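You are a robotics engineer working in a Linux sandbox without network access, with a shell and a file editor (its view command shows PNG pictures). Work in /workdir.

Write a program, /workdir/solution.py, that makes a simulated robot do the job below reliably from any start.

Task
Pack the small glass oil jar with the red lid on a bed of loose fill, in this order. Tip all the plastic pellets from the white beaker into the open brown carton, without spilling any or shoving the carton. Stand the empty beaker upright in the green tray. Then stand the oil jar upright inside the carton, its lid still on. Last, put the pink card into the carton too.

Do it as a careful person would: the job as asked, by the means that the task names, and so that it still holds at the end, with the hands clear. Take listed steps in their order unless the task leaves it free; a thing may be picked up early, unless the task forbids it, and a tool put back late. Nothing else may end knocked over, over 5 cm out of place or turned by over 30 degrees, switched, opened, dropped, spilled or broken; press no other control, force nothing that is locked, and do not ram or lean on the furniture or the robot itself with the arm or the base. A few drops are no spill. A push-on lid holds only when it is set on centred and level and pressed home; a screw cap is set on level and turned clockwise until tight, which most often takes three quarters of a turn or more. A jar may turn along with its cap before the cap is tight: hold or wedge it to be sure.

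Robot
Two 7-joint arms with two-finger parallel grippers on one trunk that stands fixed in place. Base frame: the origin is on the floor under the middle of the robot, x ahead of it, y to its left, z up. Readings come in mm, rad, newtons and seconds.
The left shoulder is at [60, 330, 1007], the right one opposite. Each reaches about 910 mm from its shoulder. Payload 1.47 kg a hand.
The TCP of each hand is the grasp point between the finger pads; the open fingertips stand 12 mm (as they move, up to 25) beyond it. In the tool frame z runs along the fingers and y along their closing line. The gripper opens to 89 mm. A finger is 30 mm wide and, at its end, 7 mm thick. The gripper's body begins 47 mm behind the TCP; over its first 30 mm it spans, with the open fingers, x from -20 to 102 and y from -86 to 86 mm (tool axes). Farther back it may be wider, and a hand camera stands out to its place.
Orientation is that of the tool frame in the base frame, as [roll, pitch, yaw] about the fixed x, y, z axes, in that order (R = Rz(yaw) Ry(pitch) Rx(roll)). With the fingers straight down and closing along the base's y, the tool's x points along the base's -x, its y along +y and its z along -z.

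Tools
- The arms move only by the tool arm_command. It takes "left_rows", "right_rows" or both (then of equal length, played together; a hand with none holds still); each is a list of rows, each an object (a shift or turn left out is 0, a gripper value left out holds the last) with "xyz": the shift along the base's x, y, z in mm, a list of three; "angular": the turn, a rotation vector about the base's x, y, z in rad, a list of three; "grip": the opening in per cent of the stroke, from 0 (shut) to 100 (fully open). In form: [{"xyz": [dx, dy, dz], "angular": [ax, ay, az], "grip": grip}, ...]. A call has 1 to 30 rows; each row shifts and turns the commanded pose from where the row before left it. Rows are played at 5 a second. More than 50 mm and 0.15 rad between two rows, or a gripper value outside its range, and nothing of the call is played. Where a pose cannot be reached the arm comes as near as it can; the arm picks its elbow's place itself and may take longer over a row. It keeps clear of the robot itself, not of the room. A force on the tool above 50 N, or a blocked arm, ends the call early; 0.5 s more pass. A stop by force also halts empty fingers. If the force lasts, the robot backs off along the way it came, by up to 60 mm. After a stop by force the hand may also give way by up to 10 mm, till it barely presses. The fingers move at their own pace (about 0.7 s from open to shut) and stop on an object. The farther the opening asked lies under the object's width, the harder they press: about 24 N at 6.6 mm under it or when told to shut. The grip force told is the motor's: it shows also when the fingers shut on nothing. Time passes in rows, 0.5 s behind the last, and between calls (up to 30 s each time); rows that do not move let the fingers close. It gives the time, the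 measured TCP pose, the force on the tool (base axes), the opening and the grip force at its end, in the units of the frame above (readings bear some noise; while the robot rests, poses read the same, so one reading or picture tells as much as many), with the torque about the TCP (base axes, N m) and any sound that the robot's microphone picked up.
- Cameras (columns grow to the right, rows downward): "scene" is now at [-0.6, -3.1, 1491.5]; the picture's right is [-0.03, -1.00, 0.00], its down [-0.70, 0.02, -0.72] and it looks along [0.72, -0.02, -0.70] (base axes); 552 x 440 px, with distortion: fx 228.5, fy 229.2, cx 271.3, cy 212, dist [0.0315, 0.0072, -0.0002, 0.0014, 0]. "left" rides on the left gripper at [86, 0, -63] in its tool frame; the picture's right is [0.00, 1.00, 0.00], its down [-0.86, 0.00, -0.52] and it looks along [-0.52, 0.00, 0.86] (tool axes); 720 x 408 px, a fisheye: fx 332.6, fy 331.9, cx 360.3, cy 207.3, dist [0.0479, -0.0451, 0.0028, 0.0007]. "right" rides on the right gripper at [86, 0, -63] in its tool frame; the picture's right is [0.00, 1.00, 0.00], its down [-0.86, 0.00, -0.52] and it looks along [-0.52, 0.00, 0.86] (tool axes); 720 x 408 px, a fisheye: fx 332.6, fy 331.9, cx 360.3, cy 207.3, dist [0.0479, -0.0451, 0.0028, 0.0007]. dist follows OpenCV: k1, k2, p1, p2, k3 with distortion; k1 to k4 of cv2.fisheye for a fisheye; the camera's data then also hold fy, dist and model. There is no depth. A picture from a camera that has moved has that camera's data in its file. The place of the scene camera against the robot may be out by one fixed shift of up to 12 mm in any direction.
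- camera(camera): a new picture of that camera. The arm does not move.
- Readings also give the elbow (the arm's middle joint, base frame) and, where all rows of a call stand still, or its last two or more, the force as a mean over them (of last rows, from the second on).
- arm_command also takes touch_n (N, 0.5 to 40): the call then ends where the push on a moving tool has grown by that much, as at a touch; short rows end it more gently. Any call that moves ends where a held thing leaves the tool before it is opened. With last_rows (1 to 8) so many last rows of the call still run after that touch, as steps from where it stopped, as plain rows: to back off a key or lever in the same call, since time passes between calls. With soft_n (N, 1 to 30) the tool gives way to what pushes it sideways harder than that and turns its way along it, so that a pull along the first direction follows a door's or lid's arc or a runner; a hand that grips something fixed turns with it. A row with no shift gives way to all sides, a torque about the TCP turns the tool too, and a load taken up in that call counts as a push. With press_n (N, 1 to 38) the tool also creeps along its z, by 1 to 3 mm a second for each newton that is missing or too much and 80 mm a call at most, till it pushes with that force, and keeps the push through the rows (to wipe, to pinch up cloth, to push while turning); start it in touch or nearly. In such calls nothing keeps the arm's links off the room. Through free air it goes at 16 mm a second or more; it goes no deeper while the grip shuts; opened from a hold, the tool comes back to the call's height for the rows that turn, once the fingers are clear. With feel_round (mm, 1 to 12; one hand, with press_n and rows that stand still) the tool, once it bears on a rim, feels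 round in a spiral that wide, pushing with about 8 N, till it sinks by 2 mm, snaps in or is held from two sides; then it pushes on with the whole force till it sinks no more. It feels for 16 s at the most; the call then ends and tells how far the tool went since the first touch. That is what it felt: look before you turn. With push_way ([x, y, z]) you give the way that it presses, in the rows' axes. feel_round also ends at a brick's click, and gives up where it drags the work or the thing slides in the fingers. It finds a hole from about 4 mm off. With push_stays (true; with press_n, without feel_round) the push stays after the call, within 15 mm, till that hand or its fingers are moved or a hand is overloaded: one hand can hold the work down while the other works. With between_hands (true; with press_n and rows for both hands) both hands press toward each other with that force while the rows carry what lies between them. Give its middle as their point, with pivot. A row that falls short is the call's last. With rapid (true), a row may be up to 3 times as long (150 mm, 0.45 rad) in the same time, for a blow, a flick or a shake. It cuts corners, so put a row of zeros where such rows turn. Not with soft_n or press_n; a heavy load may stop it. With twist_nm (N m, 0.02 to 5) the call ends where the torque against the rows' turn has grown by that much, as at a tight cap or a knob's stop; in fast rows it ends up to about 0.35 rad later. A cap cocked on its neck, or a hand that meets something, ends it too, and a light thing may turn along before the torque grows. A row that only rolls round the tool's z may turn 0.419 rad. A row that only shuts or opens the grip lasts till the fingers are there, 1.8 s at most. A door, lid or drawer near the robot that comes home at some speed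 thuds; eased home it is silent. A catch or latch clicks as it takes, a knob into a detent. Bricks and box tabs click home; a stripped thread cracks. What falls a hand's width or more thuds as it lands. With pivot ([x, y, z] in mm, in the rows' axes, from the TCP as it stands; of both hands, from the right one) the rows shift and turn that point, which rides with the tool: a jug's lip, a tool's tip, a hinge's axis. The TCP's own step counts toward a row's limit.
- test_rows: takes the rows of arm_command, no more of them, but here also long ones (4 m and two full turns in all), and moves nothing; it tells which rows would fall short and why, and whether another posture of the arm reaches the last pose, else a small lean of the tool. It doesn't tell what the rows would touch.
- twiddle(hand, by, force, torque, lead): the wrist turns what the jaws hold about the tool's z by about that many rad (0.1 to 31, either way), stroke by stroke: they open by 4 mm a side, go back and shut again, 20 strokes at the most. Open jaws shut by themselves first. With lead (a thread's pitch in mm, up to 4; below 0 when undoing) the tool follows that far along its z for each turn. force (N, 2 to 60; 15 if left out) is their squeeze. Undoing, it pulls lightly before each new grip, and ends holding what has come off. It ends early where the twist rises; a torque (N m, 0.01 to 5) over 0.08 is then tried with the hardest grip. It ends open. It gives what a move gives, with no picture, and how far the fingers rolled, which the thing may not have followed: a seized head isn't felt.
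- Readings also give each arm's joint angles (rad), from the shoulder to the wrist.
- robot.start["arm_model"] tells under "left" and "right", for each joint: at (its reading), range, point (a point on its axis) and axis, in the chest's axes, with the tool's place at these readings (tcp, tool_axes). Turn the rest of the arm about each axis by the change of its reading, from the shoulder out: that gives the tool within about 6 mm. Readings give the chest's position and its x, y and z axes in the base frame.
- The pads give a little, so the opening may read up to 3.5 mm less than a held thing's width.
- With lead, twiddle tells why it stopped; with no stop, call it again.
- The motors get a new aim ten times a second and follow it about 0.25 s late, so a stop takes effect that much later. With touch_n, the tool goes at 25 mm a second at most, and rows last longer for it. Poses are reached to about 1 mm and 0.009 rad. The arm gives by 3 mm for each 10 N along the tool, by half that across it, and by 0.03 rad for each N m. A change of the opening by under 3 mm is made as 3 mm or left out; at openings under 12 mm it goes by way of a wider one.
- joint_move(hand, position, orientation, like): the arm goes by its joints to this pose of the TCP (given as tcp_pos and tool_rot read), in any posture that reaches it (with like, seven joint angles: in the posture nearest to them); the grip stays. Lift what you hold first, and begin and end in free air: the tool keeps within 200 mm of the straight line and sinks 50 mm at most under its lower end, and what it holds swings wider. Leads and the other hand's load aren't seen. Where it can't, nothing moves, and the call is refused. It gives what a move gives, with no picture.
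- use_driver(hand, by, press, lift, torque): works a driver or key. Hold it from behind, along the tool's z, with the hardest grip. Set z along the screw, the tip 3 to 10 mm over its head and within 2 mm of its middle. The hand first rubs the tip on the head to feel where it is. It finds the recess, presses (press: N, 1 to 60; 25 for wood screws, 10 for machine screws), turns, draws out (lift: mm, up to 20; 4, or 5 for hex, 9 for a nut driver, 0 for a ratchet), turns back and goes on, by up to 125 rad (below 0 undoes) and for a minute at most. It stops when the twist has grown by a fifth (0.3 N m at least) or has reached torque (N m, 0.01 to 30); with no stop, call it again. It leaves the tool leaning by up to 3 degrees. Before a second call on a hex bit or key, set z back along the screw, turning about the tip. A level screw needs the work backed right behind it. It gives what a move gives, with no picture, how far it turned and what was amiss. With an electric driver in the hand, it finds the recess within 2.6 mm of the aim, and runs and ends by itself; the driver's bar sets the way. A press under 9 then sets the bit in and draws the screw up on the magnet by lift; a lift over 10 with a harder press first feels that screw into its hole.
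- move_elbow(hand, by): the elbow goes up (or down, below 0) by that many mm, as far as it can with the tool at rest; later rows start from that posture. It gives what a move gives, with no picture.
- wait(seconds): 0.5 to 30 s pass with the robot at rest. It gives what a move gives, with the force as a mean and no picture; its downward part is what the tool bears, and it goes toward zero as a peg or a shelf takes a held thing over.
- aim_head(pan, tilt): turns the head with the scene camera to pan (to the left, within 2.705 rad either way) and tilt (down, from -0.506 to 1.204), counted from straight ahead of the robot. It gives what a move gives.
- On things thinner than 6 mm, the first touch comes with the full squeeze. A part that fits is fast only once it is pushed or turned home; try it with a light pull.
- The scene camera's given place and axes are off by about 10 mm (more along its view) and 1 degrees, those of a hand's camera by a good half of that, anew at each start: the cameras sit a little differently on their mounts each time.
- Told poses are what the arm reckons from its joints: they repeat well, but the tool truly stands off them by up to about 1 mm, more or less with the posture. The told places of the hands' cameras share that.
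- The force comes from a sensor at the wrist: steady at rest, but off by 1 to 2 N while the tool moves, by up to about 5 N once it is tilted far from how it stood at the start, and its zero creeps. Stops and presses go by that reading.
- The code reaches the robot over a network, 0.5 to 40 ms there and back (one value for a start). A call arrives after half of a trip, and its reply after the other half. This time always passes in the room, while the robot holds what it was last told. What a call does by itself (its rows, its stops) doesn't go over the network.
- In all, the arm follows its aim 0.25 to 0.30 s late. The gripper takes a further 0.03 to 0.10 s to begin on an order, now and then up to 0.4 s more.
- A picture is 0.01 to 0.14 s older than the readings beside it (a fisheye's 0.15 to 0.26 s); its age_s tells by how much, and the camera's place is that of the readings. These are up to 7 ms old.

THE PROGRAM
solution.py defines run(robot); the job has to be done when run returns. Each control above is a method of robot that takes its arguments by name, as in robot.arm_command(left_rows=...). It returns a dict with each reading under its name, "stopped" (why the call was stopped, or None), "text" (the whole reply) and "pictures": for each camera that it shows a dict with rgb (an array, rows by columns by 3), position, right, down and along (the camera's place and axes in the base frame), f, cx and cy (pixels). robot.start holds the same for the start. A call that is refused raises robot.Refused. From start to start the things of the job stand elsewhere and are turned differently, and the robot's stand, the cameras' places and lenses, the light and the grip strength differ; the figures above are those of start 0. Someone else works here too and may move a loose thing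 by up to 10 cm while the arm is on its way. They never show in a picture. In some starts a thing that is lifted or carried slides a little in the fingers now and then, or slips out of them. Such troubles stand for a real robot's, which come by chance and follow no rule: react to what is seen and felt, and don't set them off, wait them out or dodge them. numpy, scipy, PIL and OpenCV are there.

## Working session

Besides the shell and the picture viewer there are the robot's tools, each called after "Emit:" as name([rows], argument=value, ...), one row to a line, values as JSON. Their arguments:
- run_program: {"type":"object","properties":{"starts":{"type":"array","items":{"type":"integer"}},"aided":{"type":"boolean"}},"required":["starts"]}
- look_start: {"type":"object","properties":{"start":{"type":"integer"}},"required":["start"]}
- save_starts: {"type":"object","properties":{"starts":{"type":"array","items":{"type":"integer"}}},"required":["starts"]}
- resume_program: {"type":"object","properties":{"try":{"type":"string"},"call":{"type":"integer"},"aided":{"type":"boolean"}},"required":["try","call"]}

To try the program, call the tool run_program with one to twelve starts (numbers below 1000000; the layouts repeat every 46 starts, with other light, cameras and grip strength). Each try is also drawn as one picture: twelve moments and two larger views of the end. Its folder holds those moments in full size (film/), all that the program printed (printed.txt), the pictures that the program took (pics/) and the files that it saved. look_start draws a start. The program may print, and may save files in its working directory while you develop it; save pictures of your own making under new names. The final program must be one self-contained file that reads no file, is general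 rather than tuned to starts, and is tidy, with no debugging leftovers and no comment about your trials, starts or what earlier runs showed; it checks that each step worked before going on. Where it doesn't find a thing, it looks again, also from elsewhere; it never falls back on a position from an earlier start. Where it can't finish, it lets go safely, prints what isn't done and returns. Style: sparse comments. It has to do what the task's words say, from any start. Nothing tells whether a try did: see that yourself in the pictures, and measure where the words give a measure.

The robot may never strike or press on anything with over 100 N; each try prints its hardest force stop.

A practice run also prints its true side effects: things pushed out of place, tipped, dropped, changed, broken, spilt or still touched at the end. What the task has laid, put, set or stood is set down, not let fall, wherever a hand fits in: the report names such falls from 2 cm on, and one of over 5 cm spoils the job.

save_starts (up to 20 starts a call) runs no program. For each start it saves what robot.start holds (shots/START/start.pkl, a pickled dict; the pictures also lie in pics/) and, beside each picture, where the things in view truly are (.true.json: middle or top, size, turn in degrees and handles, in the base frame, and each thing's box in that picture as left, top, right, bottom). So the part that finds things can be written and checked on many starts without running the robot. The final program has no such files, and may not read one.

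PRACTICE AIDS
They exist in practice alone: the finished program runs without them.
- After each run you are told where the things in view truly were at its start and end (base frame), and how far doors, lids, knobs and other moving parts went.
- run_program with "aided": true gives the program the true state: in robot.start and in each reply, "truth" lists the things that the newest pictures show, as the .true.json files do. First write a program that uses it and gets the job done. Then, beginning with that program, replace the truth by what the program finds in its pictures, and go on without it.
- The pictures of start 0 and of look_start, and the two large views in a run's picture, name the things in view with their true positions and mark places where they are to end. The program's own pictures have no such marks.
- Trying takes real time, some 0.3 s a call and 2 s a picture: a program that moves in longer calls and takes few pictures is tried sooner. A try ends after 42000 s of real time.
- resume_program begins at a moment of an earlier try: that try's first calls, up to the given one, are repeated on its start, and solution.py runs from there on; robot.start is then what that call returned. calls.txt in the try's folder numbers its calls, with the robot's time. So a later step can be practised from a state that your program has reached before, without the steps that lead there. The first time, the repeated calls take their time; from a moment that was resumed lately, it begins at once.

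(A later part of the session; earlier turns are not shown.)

```bash
cd /workdir/dev; ls -la . src; cat build.sh; wc -l src/*; cat src/a_head.py src/b_vision.py
```

```text
.:
total 19992
drwxr-xr-x 3 agent agent    4096 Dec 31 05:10 .
drwxr-xr-x 7 agent agent    4096 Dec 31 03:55 ..
-rw-r--r-- 1 agent agent    3166 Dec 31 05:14 a.txt
-rw-r--r-- 1 agent agent    3175 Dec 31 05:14 b.txt
-rw-r--r-- 1 agent agent    2899 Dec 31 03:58 base.py
-rwxr-xr-x 1 agent agent     146 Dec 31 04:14 build.sh
-rw-r--r-- 1 agent agent    1953 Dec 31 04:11 cam.py
-rw-r--r-- 1 agent agent    1794 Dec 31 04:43 dbg.py
-rw-r--r-- 1 agent agent    1795 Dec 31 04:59 fake.py
-rw-r--r-- 1 agent agent    5241 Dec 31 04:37 fing.pkl
-rw-r--r-- 1 agent agent    1655 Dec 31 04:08 kin.py
-rw-r--r-- 1 agent agent     600 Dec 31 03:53 lay.py
-rw-r--r-- 1 agent agent   61605 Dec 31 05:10 lib.py
-rw-r--r-- 1 agent agent 4261824 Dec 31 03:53 m0.png
-rw-r--r-- 1 agent agent 4117446 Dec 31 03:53 m1.png
-rw-r--r-- 1 agent agent 4005728 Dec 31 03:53 m2.png
-rw-r--r-- 1 agent agent 4060287 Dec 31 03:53 m3.png
-rw-r--r-- 1 agent agent     503 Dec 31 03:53 mont.py
-rw-r--r-- 1 agent agent 3790288 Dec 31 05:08 o.png
drwxr-xr-x 2 agent agent    4096 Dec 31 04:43 src
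-rw-r--r-- 1 agent agent     539 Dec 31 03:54 t1.py
-rw-r--r-- 1 agent agent     973 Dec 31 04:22 t10.py
-rw-r--r-- 1 agent agent     429 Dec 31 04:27 t11.py
-rw-r--r-- 1 agent agent    3186 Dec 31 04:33 t12.py
-rw-r--r-- 1 agent agent    2050 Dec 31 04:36 t13.py
-rw-r--r-- 1 agent agent     848 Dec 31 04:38 t14.py
-rw-r--r-- 1 agent agent    1467 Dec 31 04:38 t15.py
-rw-r--r-- 1 agent agent     721 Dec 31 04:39 t16.py
-rw-r--r-- 1 agent agent    1217 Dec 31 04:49 t17.py
-rw-r--r-- 1 agent agent     386 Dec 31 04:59 t18.py
-rw-r--r-- 1 agent agent     911 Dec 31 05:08 t19.py
-rw-r--r-- 1 agent agent     833 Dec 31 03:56 t2.py
-rw-r--r-- 1 agent agent    2490 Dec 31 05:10 t20.py
-rw-r--r-- 1 agent agent     578 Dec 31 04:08 t3.py
-rw-r--r-- 1 agent agent     892 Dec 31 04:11 t4.py
-rw-r--r-- 1 agent agent     550 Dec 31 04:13 t5.py
-rw-r--r-- 1 agent agent    1354 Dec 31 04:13 t6.py
-rw-r--r-- 1 agent agent    1547 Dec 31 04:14 t7.py
-rw-r--r-- 1 agent agent    1157 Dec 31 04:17 t8.py
-rw-r--r-- 1 agent agent    1176 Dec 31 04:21 t9.py
-rw-r--r-- 1 agent agent     525 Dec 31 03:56 v.py
-rw-r--r-- 1 agent agent    1098 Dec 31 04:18 x1.py
-rw-r--r-- 1 agent agent     205 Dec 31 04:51 x2.py
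-rw-r--r-- 1 agent agent    1181 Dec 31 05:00 x3.py

src:
total 80
drwxr-xr-x 2 agent agent  4096 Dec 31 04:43 .
drwxr-xr-x 3 agent agent  4096 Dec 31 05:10 ..
-rw-r--r-- 1 agent agent  1975 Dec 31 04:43 a_head.py
-rw-r--r-- 1 agent agent 12920 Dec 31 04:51 b_vision.py
-rw-r--r-- 1 agent agent  9849 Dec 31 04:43 c_plan.py
-rw-r--r-- 1 agent agent 11876 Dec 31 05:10 d_body.py
-rw-r--r-- 1 agent agent 24985 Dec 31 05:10 e_job.py
#!/bin/bash
cd /workdir/dev; cat src/[a-y]_*.py > lib.py
if [ -n "$1" ]; then cat lib.py "$@" > ../solution.py; else cp lib.py ../solution.py; fi
   72 src/a_head.py
  263 src/b_vision.py
  186 src/c_plan.py
  244 src/d_body.py
  497 src/e_job.py
 1262 total
"""Pour the pellets into the carton, stand the beaker in the tray, pack the jar and the card."""
from dataclasses import dataclass, replace

import cv2
import numpy as np
from scipy.ndimage import gaussian_filter1d
from scipy.optimize import least_squares
from scipy.spatial.transform import Rotation

# Sizes of the bench and the things, in mm.
BENCH_Z = 720.0
CARTON = np.array([280.0, 200.0, 120.0])
TRAY = np.array([240.0, 170.0, 35.0])
CARD = np.array([127.0, 76.0, 1.5])
FLOOR = 4.0
BEAKER_R, BEAKER_H, RIM_R = 44.0, 130.0, 43.2
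JAR_R, JAR_H, LID_R, LID_H = 28.0, 133.0, 25.5, 8.0

# The edges of a finger that its hand's camera sees, in tool axes; y counts from the pad.
FINGER_EDGES = [((15.25, 7.3, -6), (15.25, 7.3, 8)), ((15.25, 6.6, 9.7), (15.25, 3.8, 9.7)),
                ((10, 0.36, 10.85), (-11, 0.36, 10.85)), ((-15.47, 0.36, 8.8), (-15.47, 0.36, -18)),
                ((7.61, 14.03, -24), (7.61, 14.03, -11))]

UP = np.array([0.0, 0.0, 1.0])
DEG = np.pi / 180


class Trouble(Exception):
    """A step did not go as planned."""


def heading(yaw):
    yaw = np.asarray(yaw, float)
    return np.stack([np.cos(yaw), np.sin(yaw), 0 * yaw], -1)


def turn(vector):
    return Rotation.from_rotvec(vector).as_matrix()


def turn_between(first, second):
    return Rotation.from_matrix(second @ np.swapaxes(first, -1, -2)).as_rotvec()


def level(point, z):
    point = np.array(point, float)
    point[..., 2] = z
    return point


def norm(vector):
    return np.linalg.norm(vector, axis=-1)


def wrap(angle, period=2 * np.pi):
    return (angle + period / 2) % period - period / 2


@dataclass
class Place:
    """Where a thing stands: the middle of its foot and the heading of its long side."""
    pos: np.ndarray
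    yaw: float = 0.0
    doubt: float = 0.0

    def local(self, points):
        return (points - self.pos) @ turn(UP * self.yaw)

    def world(self, points):
        return np.asarray(points, float) @ turn(UP * self.yaw).T + self.pos


# ---------------------------------------------------------------- seeing

class View:
    """One picture with its camera's geometry and white-balanced colours."""

    def __init__(self, picture, white=None):
        self.rgb = picture["rgb"]
        self.fisheye = picture["model"] == "fisheye"
        self.dist = np.array(picture["dist"], float)
        self.K = np.array([[picture["f"], 0, picture["cx"]], [0, picture["fy"], picture["cy"]], [0, 0, 1]])
        self.told_pos = np.array(picture["position"], float)
        axes = np.stack([picture["right"], picture["down"], picture["along"]], 1)
        self.told_axes = Rotation.from_matrix(axes).as_matrix()
        self.mount(np.zeros(6))
        smooth = cv2.GaussianBlur(self.rgb.astype(np.float32), (0, 0), 0.9) + 3
        self.white = np.median(smooth[smooth.min(2) > 25], 0) if white is None else white
        log = np.log(smooth / self.white)
        self.red, self.blue = log[..., 0] - log[..., 1], log[..., 2] - log[..., 1]
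        self.light = np.log((smooth / self.white).mean(2))

    def mount(self, error):
        """Apply the camera's mounting error: a shift and a turn in its own axes."""
        self.pos = self.told_pos + self.told_axes @ error[:3]
        self.axes = self.told_axes @ turn(error[3:])

    def pixels(self, points):
        x, y, z = np.moveaxis((points - self.pos) @ self.axes, -1, 0)
        k = self.dist
        if self.fisheye:
            off = np.hypot(x, y) + 1e-9
            angle = np.arctan2(off, z)
            gain = angle * np.polyval([k[3], k[2], k[1], k[0], 1], angle ** 2) / off
            u, v, seen = x * gain, y * gain, angle < 1.03
        else:
            a, b = x / np.maximum(z, 1), y / np.maximum(z, 1)
            rr = a * a + b * b
            gain = np.polyval([k[4], k[1], k[0], 1], rr)
            u = a * gain + 2 * k[2] * a * b + k[3] * (rr + 2 * a * a)
            v = b * gain + 2 * k[3] * a * b + k[2] * (rr + 2 * b * b)
            seen = z > 1
        uv = np.stack([u * self.K[0, 0] + self.K[0, 2], v * self.K[1, 1] + self.K[1, 2]], -1)
        return np.where(seen[..., None], uv, -1e3)

    def normals(self, points, ways):
        """The picture's unit normals to lines that run these ways through these points."""
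        along = self.pixels(points + 0.2 * ways) - self.pixels(points)
        return along[:, ::-1] * (-1, 1) / (norm(along)[:, None] + 1e-9)

    def on_plane(self, uv, z):
        undistort = cv2.fisheye.undistortPoints if self.fisheye else cv2.undistortPoints
        flat = undistort(np.asarray(uv, float).reshape(-1, 1, 2), self.K, self.dist).reshape(-1, 2)
        rays = np.c_[flat, np.ones(len(flat))] @ self.axes.T
        return self.pos + rays * (z - self.pos[2]) / np.minimum(rays[:, 2:], -0.02)

    def read(self, image, uv):
        """Values of an image at pixel places; NaN outside it."""
        uv = uv.astype(np.float32)
        return cv2.remap(image.astype(np.float32), uv[..., 0], uv[..., 1], cv2.INTER_LINEAR,
                         borderMode=cv2.BORDER_CONSTANT, borderValue=np.nan)

    def sample(self, image, points):
        return self.read(image, self.pixels(points))

    def grain(self, point):
        """The size of a pixel at that point, in mm."""
        return norm(point - self.pos) / self.K[0, 0]

    def mask(self, colour):
        red, blue = self.red, self.blue
        if colour == "pink":
            found = (red > 0.2) & (red < 0.65) & (blue > 0.1) & (blue > 0.25 * red) & (blue < red + 0.02)
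        elif colour == "green":
            found = (red < -0.3) & (blue < -0.12) & (blue > red)
        elif colour == "red":
            found = (red > 0.62) & (abs(blue) < 0.28)
        else:
            found = (red > 0.1) & (red < 0.55) & (blue < -0.16) & (blue > -0.3 - 1.2 * red)
        found = cv2.morphologyEx(found.astype(np.uint8), cv2.MORPH_OPEN, np.ones((3, 3)))
        return cv2.morphologyEx(found, cv2.MORPH_CLOSE, np.ones((3, 3)))


def calibrate(view, light, pos, rot, width):
    """A hand camera's mounting error, from where it shows the open fingers; None if they don't show well."""
    runs = [np.linspace(*ends, 11) for ends in np.array(FINGER_EDGES) + (0, width / 2, 0)]
    edge = np.vstack([run * (1, side, 1) for side in (1, -1) for run in runs]) @ rot.T + pos
    way = np.vstack([np.gradient(run, axis=0) * (side, 1, side) for side in (1, -1) for run in runs]) @ rot.T
    view.mount(np.zeros(6))
    outward = view.normals(edge, way)
    ticks = np.arange(-15, 15.1, 1.25)
    shifts = np.stack(np.meshgrid(ticks, ticks, 2 * ticks), -1).reshape(-1, 3)
    uv = view.pixels(edge - (shifts @ view.axes.T)[:, None])
    rise = view.read(light, uv + 2.5 * outward) - view.read(light, uv - 2.5 * outward)
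    usual = np.array([5, 5, 10, 0.008, 0.008, 0.008])
    best, most = None, 0.55
    for shift in shifts[np.argsort(-np.tanh(np.nan_to_num(rise) / 0.3).mean(1))[:6]]:
        error = np.r_[shift, 0, 0, 0]
        for span in (5, 3, 2):
            view.mount(error)
            lines = view.pixels(edge)[:, None] + outward[:, None] * np.arange(-span, span + 0.01, 0.1)[:, None]
            outer, inner = (np.exp(view.read(light, lines + side * outward[:, None])) for side in (1, -1))
            rise = gaussian_filter1d(np.nan_to_num(outer - inner), 5, axis=1, mode="nearest")
            peak = rise.argmax(1)
            good = (rise.max(1) > 0.04) & (peak % (rise.shape[1] - 1) > 0)
            seen = lines[np.arange(len(peak)), peak]

            def misfit(u):
                view.mount(u)
                return np.r_[((view.pixels(edge) - seen) * outward).sum(1)[good], u / usual]

            fit = least_squares(misfit, error, x_scale=usual, loss="cauchy", f_scale=0.7, max_nfev=15)
            error = fit.x
        agreeing = np.exp(-fit.fun[:-6] ** 2).sum() / len(edge)
        if agreeing > most:
            best, most = error, agreeing
    return best


def grid(place, xs, ys):
    x, y = np.meshgrid(xs, ys, indexing="ij")
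    return place.world(np.stack([x, y, 0 * x], -1))


def slab(length, width, z, cut=0.0):
    """The corners of a level rectangle, cut off by so much."""
    corners = [(length / 2 - a, width / 2 - b) for a, b in ((cut, 0), (0, cut))][:1 + (cut > 0)]
    return np.array([(i * x, j * y, z) for x, y in corners for i in (-1, 1) for j in (-1, 1)])


def circle(radius, count, z=0.0):
    return heading(np.arange(count) * 2 * np.pi / count) * radius + UP * z


SOLIDS = {
    "carton": ("brown", np.vstack([slab(*CARTON[:2], 0), slab(*CARTON)])),
    "tray": ("green", np.vstack([slab(*(TRAY[:2] - 8), 0, 6), slab(*TRAY, 6)])),
    "card": ("pink", slab(*CARD)),
    "jar": ("red", np.vstack([circle(LID_R, 16, JAR_H - LID_H), circle(LID_R, 16, JAR_H)])),
}


def outline(view, points, z):
    """The outline that these points show to the camera, cast on a level plane."""
    cast = view.pos + (points - view.pos) * ((z - view.pos[2]) / (points[:, 2:] - view.pos[2]))
    return cast[cv2.convexHull(cast[:, :2].astype(np.float32), returnPoints=False).ravel(), :2]


def outside(polygon, points):
    edges = np.roll(polygon, -1, 0) - polygon
    normals = edges[:, ::-1] * (1, -1) / norm(edges)[:, None]
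    return (points @ normals.T - (polygon * normals).sum(1)).max(1)


def find_solid(view, name, allowed, foot=BENCH_Z, least=0.6):
    """Fit a thing's outline to the patches of its colour; None unless enough of the outline shows."""
    colour, shape = SOLIDS[name]
    z = foot + shape[:, 2].mean()
    contours, _ = cv2.findContours(view.mask(colour), cv2.RETR_EXTERNAL, cv2.CHAIN_APPROX_NONE)
    best, best_share = None, least
    for contour in sorted(contours, key=len, reverse=True)[:12]:
        edge = view.on_plane(contour[::1 + len(contour) // 400, 0], z)
        middle = level(edge.mean(0), foot)
        if len(edge) < 15 or not allowed(middle):
            continue
        expected = cv2.contourArea(outline(view, shape + middle, z).astype(np.float32))
        if not 0.35 < cv2.contourArea(edge[:, :2].astype(np.float32)) / expected < 1.5:
            continue
        grain = view.grain(edge) * np.sqrt(norm(edge - view.pos) / (view.pos[2] - z))

        def misfit(u):
            off = outside(outline(view, Place(level(u, foot), u[2]).world(shape), z), edge[:, :2]) / grain + 0.5
            return np.where(off > 0, off / np.sqrt(1 + abs(off) / 4), off / np.sqrt(1 + off ** 2 / 3))

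        yaws = [0.0] if name == "jar" else np.arange(6) * 30 * DEG
        fits = [least_squares(misfit, level(middle, yaw), x_scale=(1, 1, 0.01), max_nfev=40) for yaw in yaws]
        u = min(fits, key=lambda fit: fit.cost).x
        place = Place(level(u, foot), wrap(u[2], np.pi))
        polygon = outline(view, place.world(shape), z)
        closed = np.vstack([polygon, polygon[:1]])
        run = np.r_[0, np.cumsum(norm(np.diff(closed, axis=0)))]
        marks = np.stack([np.interp(np.linspace(0, run[-1], 100), run, c) for c in closed.T], 1)
        gaps = norm(marks[:, None] - edge[None, :, :2])
        share = np.mean((gaps < 2 * grain + 0.015 * np.ptp(shape[:, 0])).any(1))
        if share > best_share and allowed(place.pos):
            best, best_share = place, share
    return best


def find_rim(view, middle, span, allowed):
    """Search a level square about that point for the beaker's bright rim."""
    grain = view.grain(middle)
    step = max(1.0, 0.6 * grain)
    gap = max(4.0, 2.4 * grain)
    pad = int((RIM_R + gap) / step) + 2
    count = int(span / step)
    ticks = np.arange(-count - pad, count + pad + 1) * step
    points = grid(Place(middle), ticks, ticks)
    light = view.sample(view.light, points)

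    def shifted(offset):
        i, j = np.rint(offset[:2] / step).astype(int) + pad
        return light[i:i + 2 * count + 1, j:j + 2 * count + 1]

    score = 0
    for way in circle(1, 40):
        ridge = shifted(way * RIM_R) - np.maximum(shifted(way * (RIM_R - gap)), shifted(way * (RIM_R + gap)))
        score = score + np.nan_to_num(np.clip(ridge, -0.06, 0.1)) / 40
    points = points[pad:-pad, pad:-pad]
    score = np.where(allowed(points), score, -1)
    return points.reshape(-1, 3)[score.argmax()], score.max()


def fit_rim(view, middle, reach=5.0):
    """Refine the middle of a level rim in all three directions; None if too little of it shows."""
    ways, height = circle(1, 90), middle[2]
    for span in (reach, 2.5, 2.0):
        ring = middle + RIM_R * ways
        uv = view.pixels(ring)
        normal = view.normals(ring, np.cross(UP, ways))
        scale = max(1.0, 1.0 / view.grain(middle))
        ticks = np.arange(-(span + 4) * scale, (span + 4) * scale + 0.01, 0.5)
        lines = view.read(view.light, uv[:, None] + normal[:, None] * ticks[:, None])
        lines = gaussian_filter1d(lines, scale, axis=1)
        gap = int(6 * scale)
        ridge = np.nan_to_num(lines[:, gap:-gap] - np.maximum(lines[:, :-2 * gap], lines[:, 2 * gap:]), nan=-1)
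        good = ridge.max(1) > 0.03
        if good.mean() < 0.45:
            return None
        seen = (uv + normal * ticks[gap + ridge.argmax(1), None])[good]

        def misfit(u):
            off = ((view.pixels(u + RIM_R * ways[good]) - seen) * normal[good]).sum(1) / scale
            return np.r_[off, (u[2] - height) / 0.7]

        fit = least_squares(misfit, middle, loss="cauchy", f_scale=0.6, max_nfev=25)
        middle = fit.x
    return middle if np.sum(abs(fit.fun) < 1) > 0.5 * len(ways) else None


def find_edge(view, line, along, across, tilts):
    """The straight fall from the bench's bright top to its side, near a line with the top on its left."""
    best = (-1.0, line)
    tint = cv2.GaussianBlur(np.hypot(view.red, view.blue), (0, 0), 1.0)
    gap = max(1, int(round(1.5 * view.grain(line.pos) / (across[1] - across[0]))))
    for tilt in tilts:
        trial = Place(line.pos, line.yaw + tilt)
        light, plain = (view.sample(image, grid(trial, along, across)) for image in (view.light, tint))
        rise = np.where(plain[:, 2 * gap:] < 0.18, light[:, 2 * gap:] - light[:, :-2 * gap], 0)
        score = np.tanh(np.nan_to_num(rise) / 0.3).mean(0) * np.sqrt(np.nan_to_num(np.exp(light)).mean(0)[2 * gap:])
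        if score.max() > best[0]:
            best = (score.max(), Place(trial.world([0, across[gap + score.argmax()], 0]), trial.yaw))
    return best


def find_bench(view):
    """The bench's near corner; its x runs along the front edge and its y along the pillar's side."""
    ahead = Place(np.array([500.0, -150.0, BENCH_Z]), -45 * DEG)
    front_score, front = find_edge(view, ahead, np.arange(-250, 450, 6), np.arange(-200, 200, 2),
                                   np.arange(-15, 15.1, 0.5) * DEG)
    side = Place(front.world([-320, 0, 0]), front.yaw - np.pi / 2)
    side_score, side = find_edge(view, side, np.arange(-300, -10, 4), np.arange(-200, 200, 2), [0])
    return Place(side.pos, front.yaw) if min(front_score, side_score) > 0.15 else None
```

```bash
cd /workdir/dev; cat src/c_plan.py src/d_body.py
```

```text
# ---------------------------------------------------------------- planning

@dataclass
class Key:
    """A pose of the tool on a path, and what may come close on the way to it."""
    pos: np.ndarray
    rot: np.ndarray
    width: float = 89.0
    load: np.ndarray = None
    skip: tuple = ()
    touching: bool = False


@dataclass
class Route:
    keys: list
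    cost: float = 0.0


def tool(yaw, pitch, roll=0.0):
    """A tool heading so, pitched down so; at roll 0 the camera is on top and the jaws close level."""
    flat = np.array([[0.0, 0, 1], [0, -1, 0], [1, 0, 0]])
    return turn(UP * yaw) @ turn([0, pitch, 0]) @ flat @ turn(UP * roll)


def tip_length(width):
    """How far the fingertips stand beyond the TCP at this opening."""
    return np.sqrt(55 ** 2 - (width / 2 - 8.6) ** 2) - 30


def hand_balls(width, touching):
    """Balls (x, y, z, radius) that cover the hand, in its own axes."""
    half, tip = width / 2, tip_length(width)
    pairs = [(0, half + 12, tip - 41, 16), (0, half + 26, tip - 61, 16), (0, half / 2 + 30, -74, 19),
             (0, 19, -73, 25), (0, 14, -102, 40)]
    if not touching:
        pairs += [(x, half + 4, tip - back, 7) for x in (-8, 8) for back in (6, 20)]
    singles = [(84, 0, -68, 23), (70, 0, -100, 14), (56, 0, -128, 14), (0, 0, -137, 45), (0, 0, -177, 44),
               (0, 0, -217, 46), (0, 0, -257, 48)]
    return np.array([(x, side * y, z, r) for x, y, z, r in pairs for side in (-1, 1)] + singles, float)


def box(place, size, hollow=False):
    """The distance from an upright box that stands at this place, or from its walls alone."""
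    def distance(points):
        local = place.local(points)
        over = abs(local[..., :2]) - np.asarray(size[:2]) / 2
        flat = norm(np.maximum(over, 0)) + np.minimum(over.max(-1), 0)
        return prism(abs(flat + 3) - 3 if hollow else flat, local[..., 2] - size[2])
    return distance


def post(foot, radius, height):
    return lambda points: prism(norm(points[..., :2] - foot[:2]) - radius, points[..., 2] - foot[2] - height)


def cloud(balls):
    return lambda points: np.min([norm(points - ball[:3]) - ball[3] for ball in balls], 0)


def prism(flat, above):
    return np.hypot(np.maximum(flat, 0), np.maximum(above, 0)) + np.minimum(np.maximum(flat, above), 0)


class Arm:
    """The kinematics of one arm, worked for many postures at once."""

    def __init__(self, start, hand):
        model = start["arm_model"][hand]
        chest, origin = np.array(start["chest axes"]).T, np.array(start["chest position"])
        self.at = np.array(model["at"])
        self.low, self.high = np.array(model["range"]).T
        self.points = np.array(model["point"]) @ chest.T + origin
        self.axes = np.array(model["axis"]) @ chest.T
        self.axes /= norm(self.axes)[:, None]
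        self.cross = np.cross(np.eye(3), self.axes[:, None])
        self.tcp = chest @ model["tcp"] + origin
        self.rot = Rotation.from_matrix(chest @ np.array(model["tool_axes"]).T).as_matrix()
        self.outward = np.sign((self.points[4] - self.points[3]) @ self.axes[4])

    def links(self, q):
        rot, shift = np.tile(np.eye(3), (len(q), 1, 1)), np.zeros((len(q), 3))
        points, axes = [], []
        for point, axis, cross, angle in zip(self.points, self.axes, self.cross, (q - self.at).T[..., None, None]):
            points.append(rot @ point + shift)
            axes.append(rot @ axis)
            rot = rot @ (np.eye(3) + np.sin(angle) * cross + (1 - np.cos(angle)) * (cross @ cross))
            shift = points[-1] - rot @ point
        return rot @ self.tcp + shift, rot @ self.rot, np.stack(points, 1), np.stack(axes, 1)

    def solve(self, q, pos, rot, rounds):
        """Go to the poses by the least joint motion, as the arm does; also tells which were reached."""
        for left in range(rounds, -1, -1):
            now_pos, now_rot, points, axes = self.links(q)
            error = np.c_[(pos - now_pos) / 300, turn_between(now_rot, rot)]
            if not left:
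                return q, norm(error) < 0.004
            rates = np.concatenate([np.cross(axes, now_pos[:, None] - points) / 300, axes], 2)
            damping = (1e-4 + 0.02 * norm(error) ** 2)[:, None, None] * np.eye(6)
            step = (rates @ np.linalg.solve(rates.swapaxes(1, 2) @ rates + damping, error[..., None]))[..., 0]
            q = np.clip(q + step / np.maximum(1, norm(step) / 0.8)[:, None], self.low, self.high)

    def balls(self, q, key):
        pos, rot, points, axes = self.links(q)
        own = hand_balls(key.width, key.touching)
        own = own if key.load is None else np.vstack([own, key.load])
        wrist, back, side = points[:, 5], -self.outward * axes[:, 4], axes[:, 5]
        arm = [(wrist - 12 * side, 52), (wrist + 55 * side, 48), (wrist + 55 * side + 70 * back, 45), (points[:, 3], 105)]
        arm += [(wrist + length * back, 55) for length in (140, 210, 280)]
        centres = np.concatenate([pos[:, None] + own[:, :3] @ rot.swapaxes(1, 2), np.stack([c for c, _ in arm], 1)], 1)
        return centres, np.r_[own[:, 3], [radius for _, radius in arm]]

    def clearance(self, q, key, room):
        centres, radii = self.balls(q, key)
        return np.min([(distance(centres) - radii).min(1) for name, distance in room.items() if name not in key.skip], 0)

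    def strain(self, q, key, room):
        """How near postures come to the joints' limits, a stretched elbow and the room; 1 is too near."""
        margin = np.minimum(q - self.low, self.high - q).min(1)
        return np.stack([(0.5 - margin) / 0.33, (0.9 - q[:, 3]) / 0.38, (28 - self.clearance(q, key, room)) / 26], 1)

    def trace(self, q, routes, room):
        """Follow each posture's route; gives the end postures and the costs, infinite where it fails."""
        q, worst, alive = q.copy(), np.zeros((len(q), 4)), np.ones(len(q), bool)
        costs = np.array([route.cost for route in routes], float)
        for index, key in enumerate(routes[0].keys):
            pos, rot, _, _ = self.links(q)
            shift = np.array([route.keys[index].pos for route in routes]) - pos
            spin = turn_between(rot, np.array([route.keys[index].rot for route in routes]))
            count = np.ceil(np.maximum(norm(shift) / 30, norm(spin) / 0.15) + 1e-6)
            for step in range(1, int(count.max()) + 1):
                now = alive & (count >= step)
                if now.any():
                    part = (step / count[now])[:, None]
                    new, reached = self.solve(q[now], pos[now] + shift[now] * part, turn(spin[now] * part) @ rot[now], 2)
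                    rush = (abs(new - q[now]).max(1) - 0.2) / 0.25
                    worst[now] = np.maximum(worst[now], np.c_[self.strain(new, key, room), rush])
                    costs[now] += 0.03 * norm(new - q[now])
                    q[now] = new
                    alive[now] = reached & (worst[now].max(1) < 1)
        return q, np.where(alive, worst ** 2 @ (1, 1, 3, 1) + costs, np.inf)

    def plan(self, stages, room, now, free, rng):
        """Choose one route of each stage, and if free, maybe a new posture to begin in; None if there is no way."""
        beam = [(0.0, None, now, [route]) for route in stages[0]]
        if free and beam:
            routes = stages[0] * int(np.clip(1500 // len(beam), 8, 100))
            seeds = rng.uniform((-2.2, -1.5, -2.4, 0.8, -2.6, -1.2, -2.6), (2.6, 1.5, 2.4, 2.7, 2.6, 2.4, 2.6),
                                (len(routes), 7))
            seeds[:len(beam)] = now
            starts, reached = self.solve(seeds, np.array([route.keys[0].pos for route in routes]),
                                         np.array([route.keys[0].rot for route in routes]), 16)
            beam += [(0.15 + 0.06 * norm(q - now), q, q, [route]) for q, route, ok in zip(starts, routes, reached) if ok]
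        for index, stage in enumerate(stages):
            if index:
                beam = [(cost, start, q, done + [route]) for cost, start, q, done in beam for route in stage]
            if not beam:
                return None
            ends, costs = self.trace(np.array([b[2] for b in beam]), [b[3][-1] for b in beam], room)
            ranked = sorted(((b[0] + cost, b[1], q, b[3]) for b, q, cost in zip(beam, ends, costs) if cost < np.inf),
                            key=lambda b: b[0])
            beam = []
            for entry in ranked:
                if len(beam) < 36 and all(norm(entry[2] - kept[2]) > 0.4 for kept in beam):
                    beam.append(entry)
        return beam[0] if beam else None

    def swing(self, start, goal, key, room, rng):
        """Postures to pass, joint by joint, from one posture to another through free air; None if none is found."""
        part = np.linspace(0, 1, 24)[:, None]
        least = min(25, self.clearance(np.array([start, goal]), key, room).min() - 3)
        for spread in (0.0, 0.3, 0.6, 1.0, 1.4):
            noise = rng.normal(0, spread, (250 if spread else 1, 1, 7)) + rng.normal(0, spread / 3, (250 if spread else 1, 2, 7))
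            vias = np.clip(start + (goal - start) * [[0.3], [0.7]] + noise, self.low + 0.3, self.high - 0.3)
            if not spread:
                vias = (start + (goal - start) * [[0.3], [0.7]])[None]
            ends = np.concatenate([np.tile(start, (len(vias), 1, 1)), vias, np.tile(goal, (len(vias), 1, 1))], 1)
            paths = (ends[:, :-1, None] + np.diff(ends, axis=1)[:, :, None] * part).reshape(len(vias), -1, 7)
            gaps = self.clearance(paths.reshape(-1, 7), key, room).reshape(len(vias), -1)
            lengths = np.where(gaps.min(1) > least, norm(np.diff(ends, axis=1)).sum(1), np.inf)
            if lengths.min() < np.inf:
                best = lengths.argmin()
                return [goal] if not spread else list(ends[best, 1:])
        return None


# ---------------------------------------------------------------- moving and looking

OTHER = {"left": "right", "right": "left"}
SIDE = {"left": 1, "right": -1}
CAMERA = np.array([86.0, 0.0, -63.0])
LOOKOUTS = [(320, 380, 1210), (430, 220, 1230), (470, 400, 1130), (300, 150, 1290)]


class Body:
    """The robot's arms and cameras, and what is known of the room."""

    def __init__(self, robot):
        self.robot = robot
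        self.state = dict(robot.start)
        self.rng = np.random.default_rng(1)
        self.arms = {hand: Arm(robot.start, hand) for hand in OTHER}
        self.aims = {hand: self.pose(hand) for hand in OTHER}
        self.white = {hand: View(robot.start["pictures"][hand]).white for hand in OTHER}
        self.mounts = {hand: np.zeros(6) for hand in OTHER}
        self.finger_shots = {hand: [] for hand in OTHER}
        self.held = dict.fromkeys(OTHER)
        self.exits = {hand: [] for hand in OTHER}
        self.bench = None
        self.things = {}

    def call(self, control, **arguments):
        try:
            reply = getattr(self.robot, control)(**arguments)
        except self.robot.Refused as refusal:
            raise Trouble(f"{control} was refused: {refusal}")
        self.state.update(reply)
        return reply

    def pose(self, hand):
        rot = Rotation.from_euler("xyz", self.state[hand + "_tool_rot"]).as_matrix()
        return np.array(self.state[hand + "_tcp_pos"]), rot

    def posture(self, hand):
        return np.array(self.state[hand + "_joint angles"])

    def width(self, hand):
        return self.state[hand + "_gripper_width"]

    def room(self, hand):
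        """Everything that this arm must keep off, by name."""
        bench = self.bench
        room = {
            "bench": box(Place(level(bench.world([1500, 600, 0]), 0), bench.yaw), (3000, 1200, BENCH_Z)),
            "pillar": box(Place(level(bench.world([-320, 850, 0]), 0), bench.yaw), (600, 600, 3000)),
            "plug": box(Place(bench.world([-5, 618, 0]), bench.yaw), (44, 46, 165)),
            "basket": box(Place(bench.world([795, 447, 0]), bench.yaw + 9 * DEG), (400, 320, 105)),
            "plate": box(Place(np.zeros(3)), (330, 960, 742)),
            "mast": post(np.array([-40.0, 0, 0]), 70, 1600),
            "shoulder": post(level(self.arms[hand].points[0], 0), 62, 1010),
        }
        other = OTHER[hand]
        centres, radii = self.arms[other].balls(self.posture(other)[None], Key(*self.pose(other)))
        room["other arm"] = cloud(np.c_[centres[0], radii + 25][radii >= 23])
        for name, place in self.things.items():
            if name == "carton" or name == "tray":
                room[name] = box(place, CARTON if name == "carton" else TRAY, hollow=True)
            elif name != "card" and name not in self.held.values():
                room[name] = post(place.pos, *((BEAKER_R, BEAKER_H) if name == "beaker" else (JAR_R, JAR_H)))
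        return room

    def plan(self, hand, stages, free=True):
        return self.arms[hand].plan(stages, self.room(hand), self.posture(hand), free, self.rng)

    def begin(self, hand, stages, free=True):
        """Plan the stages, go to where the first begins and give the keys of its route."""
        best = self.plan(hand, stages, free)
        if not best:
            raise Trouble(f"the {hand} arm finds no clear way")
        _, posture, _, routes = best
        keys = routes[0].keys
        if posture is None:
            self.move(hand, keys[:1])
        else:
            self.transfer(hand, posture, keys[0])
        return keys

    def transfer(self, hand, goal, key):
        """Swing the arm into another posture through free air."""
        arm = self.arms[hand]
        key = Key(key.pos, key.rot, max(key.width, self.width(hand)), key.load)
        stops = arm.swing(self.posture(hand), goal, key, self.room(hand), self.rng)
        if stops is None:
            raise Trouble(f"the {hand} arm finds no way through free air")
        for stop in stops:
            start = self.posture(hand)
            for count in range(1, 8):
                postures = np.linspace(start, stop, 8 * count + 1)
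                pos, rot, _, _ = arm.links(postures)
                chords = np.stack([np.interp(np.arange(len(pos)), np.arange(0, len(pos), 8), c[::8]) for c in pos.T], 1)
                if norm(pos - chords).max() < 60 and (chords - pos)[:, 2].max() < 30:
                    break
            for index in range(8, len(pos), 8):
                reply = self.call("joint_move", hand=hand, position=pos[index].tolist(), like=postures[index].tolist(),
                                  orientation=Rotation.from_matrix(rot[index]).as_euler("xyz").tolist())
                self.aims[hand] = pos[index], rot[index]
                if reply["stopped"] or abs(self.posture(hand) - postures[index]).max() > 0.5:
                    self.aims[hand] = self.pose(hand)
                    raise Trouble(f"the {hand} arm did not reach its posture: {reply['stopped']}")

    def move(self, hand, keys, step=32.0, swivel=0.12, **options):
        """Go straight from key to key. Gives whether a touch that was asked for ended the move."""
        pos, rot = self.aims[hand]
        steps = []
        for key in keys:
            change = np.r_[key.pos - pos, turn_between(rot, key.rot)]
            count = int(np.ceil(max(norm(change[:3]) / step, norm(change[3:]) / swivel, 1)))
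            steps += [change / count] * count
            pos, rot = key.pos, key.rot
        if step > 12:
            steps = [steps[0] / 3, steps[0] * 2 / 3] + steps[1:]
            steps = steps[:-1] + [steps[-1] * 2 / 3, steps[-1] / 3]
        rows = [{"xyz": change[:3].tolist(), "angular": change[3:].tolist()} for change in steps]
        for first in range(0, len(rows), 30):
            stopped = self.call("arm_command", **{hand + "_rows": rows[first:first + 30]}, **options)["stopped"]
            if stopped:
                self.aims[hand] = self.pose(hand)
                if "touch_n" in options and "as much as was asked" in stopped:
                    return True
                raise Trouble(stopped)
        now_pos, now_rot = self.pose(hand)
        astray = norm(now_pos - pos) > 6 or norm(turn_between(now_rot, rot)) > 0.06
        self.aims[hand] = (now_pos, now_rot) if astray or "press_n" in options else (pos, rot)
        if astray and "press_n" not in options:
            raise Trouble(f"the {hand} hand fell short")
        return False

    def shift(self, hand, by, **options):
        pos, rot = self.aims[hand]
        return self.move(hand, [Key(pos + by, rot)], **options)

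    def grip(self, hand, width):
        """Drive the jaws toward this opening and give the opening that results."""
        self.call("arm_command", **{hand + "_rows": [{"grip": min(100.0, width / 0.888)}, {}]})
        return self.width(hand)

    def leave(self, hand):
        """Take the way out that was noted on the way in."""
        while self.exits[hand]:
            self.move(hand, [self.exits[hand].pop()], step=20)

    def develop(self, hand, picture):
        view = View(picture, self.white[hand])
        shots = self.finger_shots[hand]
        if self.width(hand) > 88 and len(shots) < 5 and not self.exits[hand]:
            shots.append(view.light)
            error = calibrate(view, np.mean(shots, 0), *self.pose(hand), self.width(hand))
            self.mounts[hand] = self.mounts[hand] if error is None else error
        view.mount(self.mounts[hand])
        return view

    def look(self, hand):
        self.call("wait", seconds=0.5)
        return self.develop(hand, self.call("camera", camera=hand)["pictures"][hand])

    def find(self, view, name):
        """Where the picture shows a thing, on the bench and not far from where it last was; else None."""
        last = self.things.get(name)
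        middle, span = (last.pos, 160) if last else (self.bench.world([450, 300, 0]), 600)

        def allowed(points):
            x, y, _ = np.moveaxis(self.bench.local(points), -1, 0)
            return (x > -20) & (x < 1100) & (y > -40) & (y < 750) & (norm((points - middle)[..., :2]) < span)

        if name != "beaker":
            return find_solid(view, name, allowed, middle[2])
        rim, score = find_rim(view, middle + UP * BEAKER_H, min(span, 450), allowed)
        rim = fit_rim(view, rim) if score > 0.015 else None
        return None if rim is None else Place(level(rim, middle[2]))

    def notice(self, view, names=("carton", "tray", "beaker", "jar", "card")):
        """Update the places of the things that a picture shows, and give their names."""
        seen = []
        for name in names:
            place = None if name in self.held.values() else self.find(view, name)
            if place:
                place.doubt = 1.5 + 0.012 * norm(place.pos - view.pos) ** 2 / max(view.pos[2] - place.pos[2], 50)
                last = self.things.get(name, place)
                change = norm(place.pos - last.pos) + 100 * abs(wrap(place.yaw - last.yaw, np.pi))
                if place.doubt < 1.3 * last.doubt or change > 2 * place.doubt:
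                    self.things[name] = place
                seen.append(name)
        return seen

    def see(self, name, hand):
        """A thing's place, confirmed by a new picture from this hand."""
        if name not in self.notice(self.look(hand)):
            raise Trouble(f"the {name} is not where it was")
        return self.things[name]

    def headings(self, hand, point, reach, step):
        """Headings to both sides of the one that leads from this hand's shoulder to the point."""
        way = point - self.arms[hand].points[0]
        return np.arctan2(way[1], way[0]) + np.arange(-reach, reach + 1, step) * DEG

    def look_down(self, hand, point, height):
        """Take a picture from straight above a point; gives it and the names of the things it shows."""
        routes = []
        for yaw in self.headings(hand, point, 90, 30):
            for roll, pitch in ((0, 52), (np.pi, 122)):
                rot = tool(yaw, pitch * DEG, roll)
                routes.append(Route([Key(point + UP * height - rot @ CAMERA, rot)]))
        self.begin(hand, [routes])
        view = self.look(hand)
        return view, self.notice(view)

    def stand_by(self, hand, target, lookout=0):
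        """Hold a hand high on its own side, with its camera facing the target."""
        routes = []
        for back in (0, 60, 120):
            eye = np.array(LOOKOUTS[lookout]) * (1, SIDE[hand], 1) + np.array([-0.5, 0.5 * SIDE[hand], 0.7]) * back
            sight = target - eye
            pitch = np.arctan2(-sight[2], norm(sight[:2])) + 35 * DEG
            rot = tool(np.arctan2(sight[1], sight[0]), pitch, np.pi)
            routes.append(Route([Key(eye - rot @ CAMERA, rot)], back / 200))
        self.begin(hand, [routes])

    def search(self, name, hands):
        """A thing's present place, seen by these hands from where they are or else from other lookouts."""
        if any(name in self.notice(self.look(hand)) for hand in hands):
            return self.things[name]
        last = self.things.get(name)
        for lookout in (1, 2, 3, 0):
            for hand in hands:
                target = last.pos if last else self.bench.world([400 - 200 * SIDE[hand], 250 + 150 * SIDE[hand], 0])
                try:
                    self.stand_by(hand, target, lookout)
                except Trouble:
                    continue
                view = self.look(hand)
                self.things.pop(name, None)
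                found = name in self.notice(view)
                if last:
                    self.things.setdefault(name, last)
                self.stand_by(hand, target)
                if found:
                    return self.things[name]
        raise Trouble(f"the {name} is nowhere to be seen")
```

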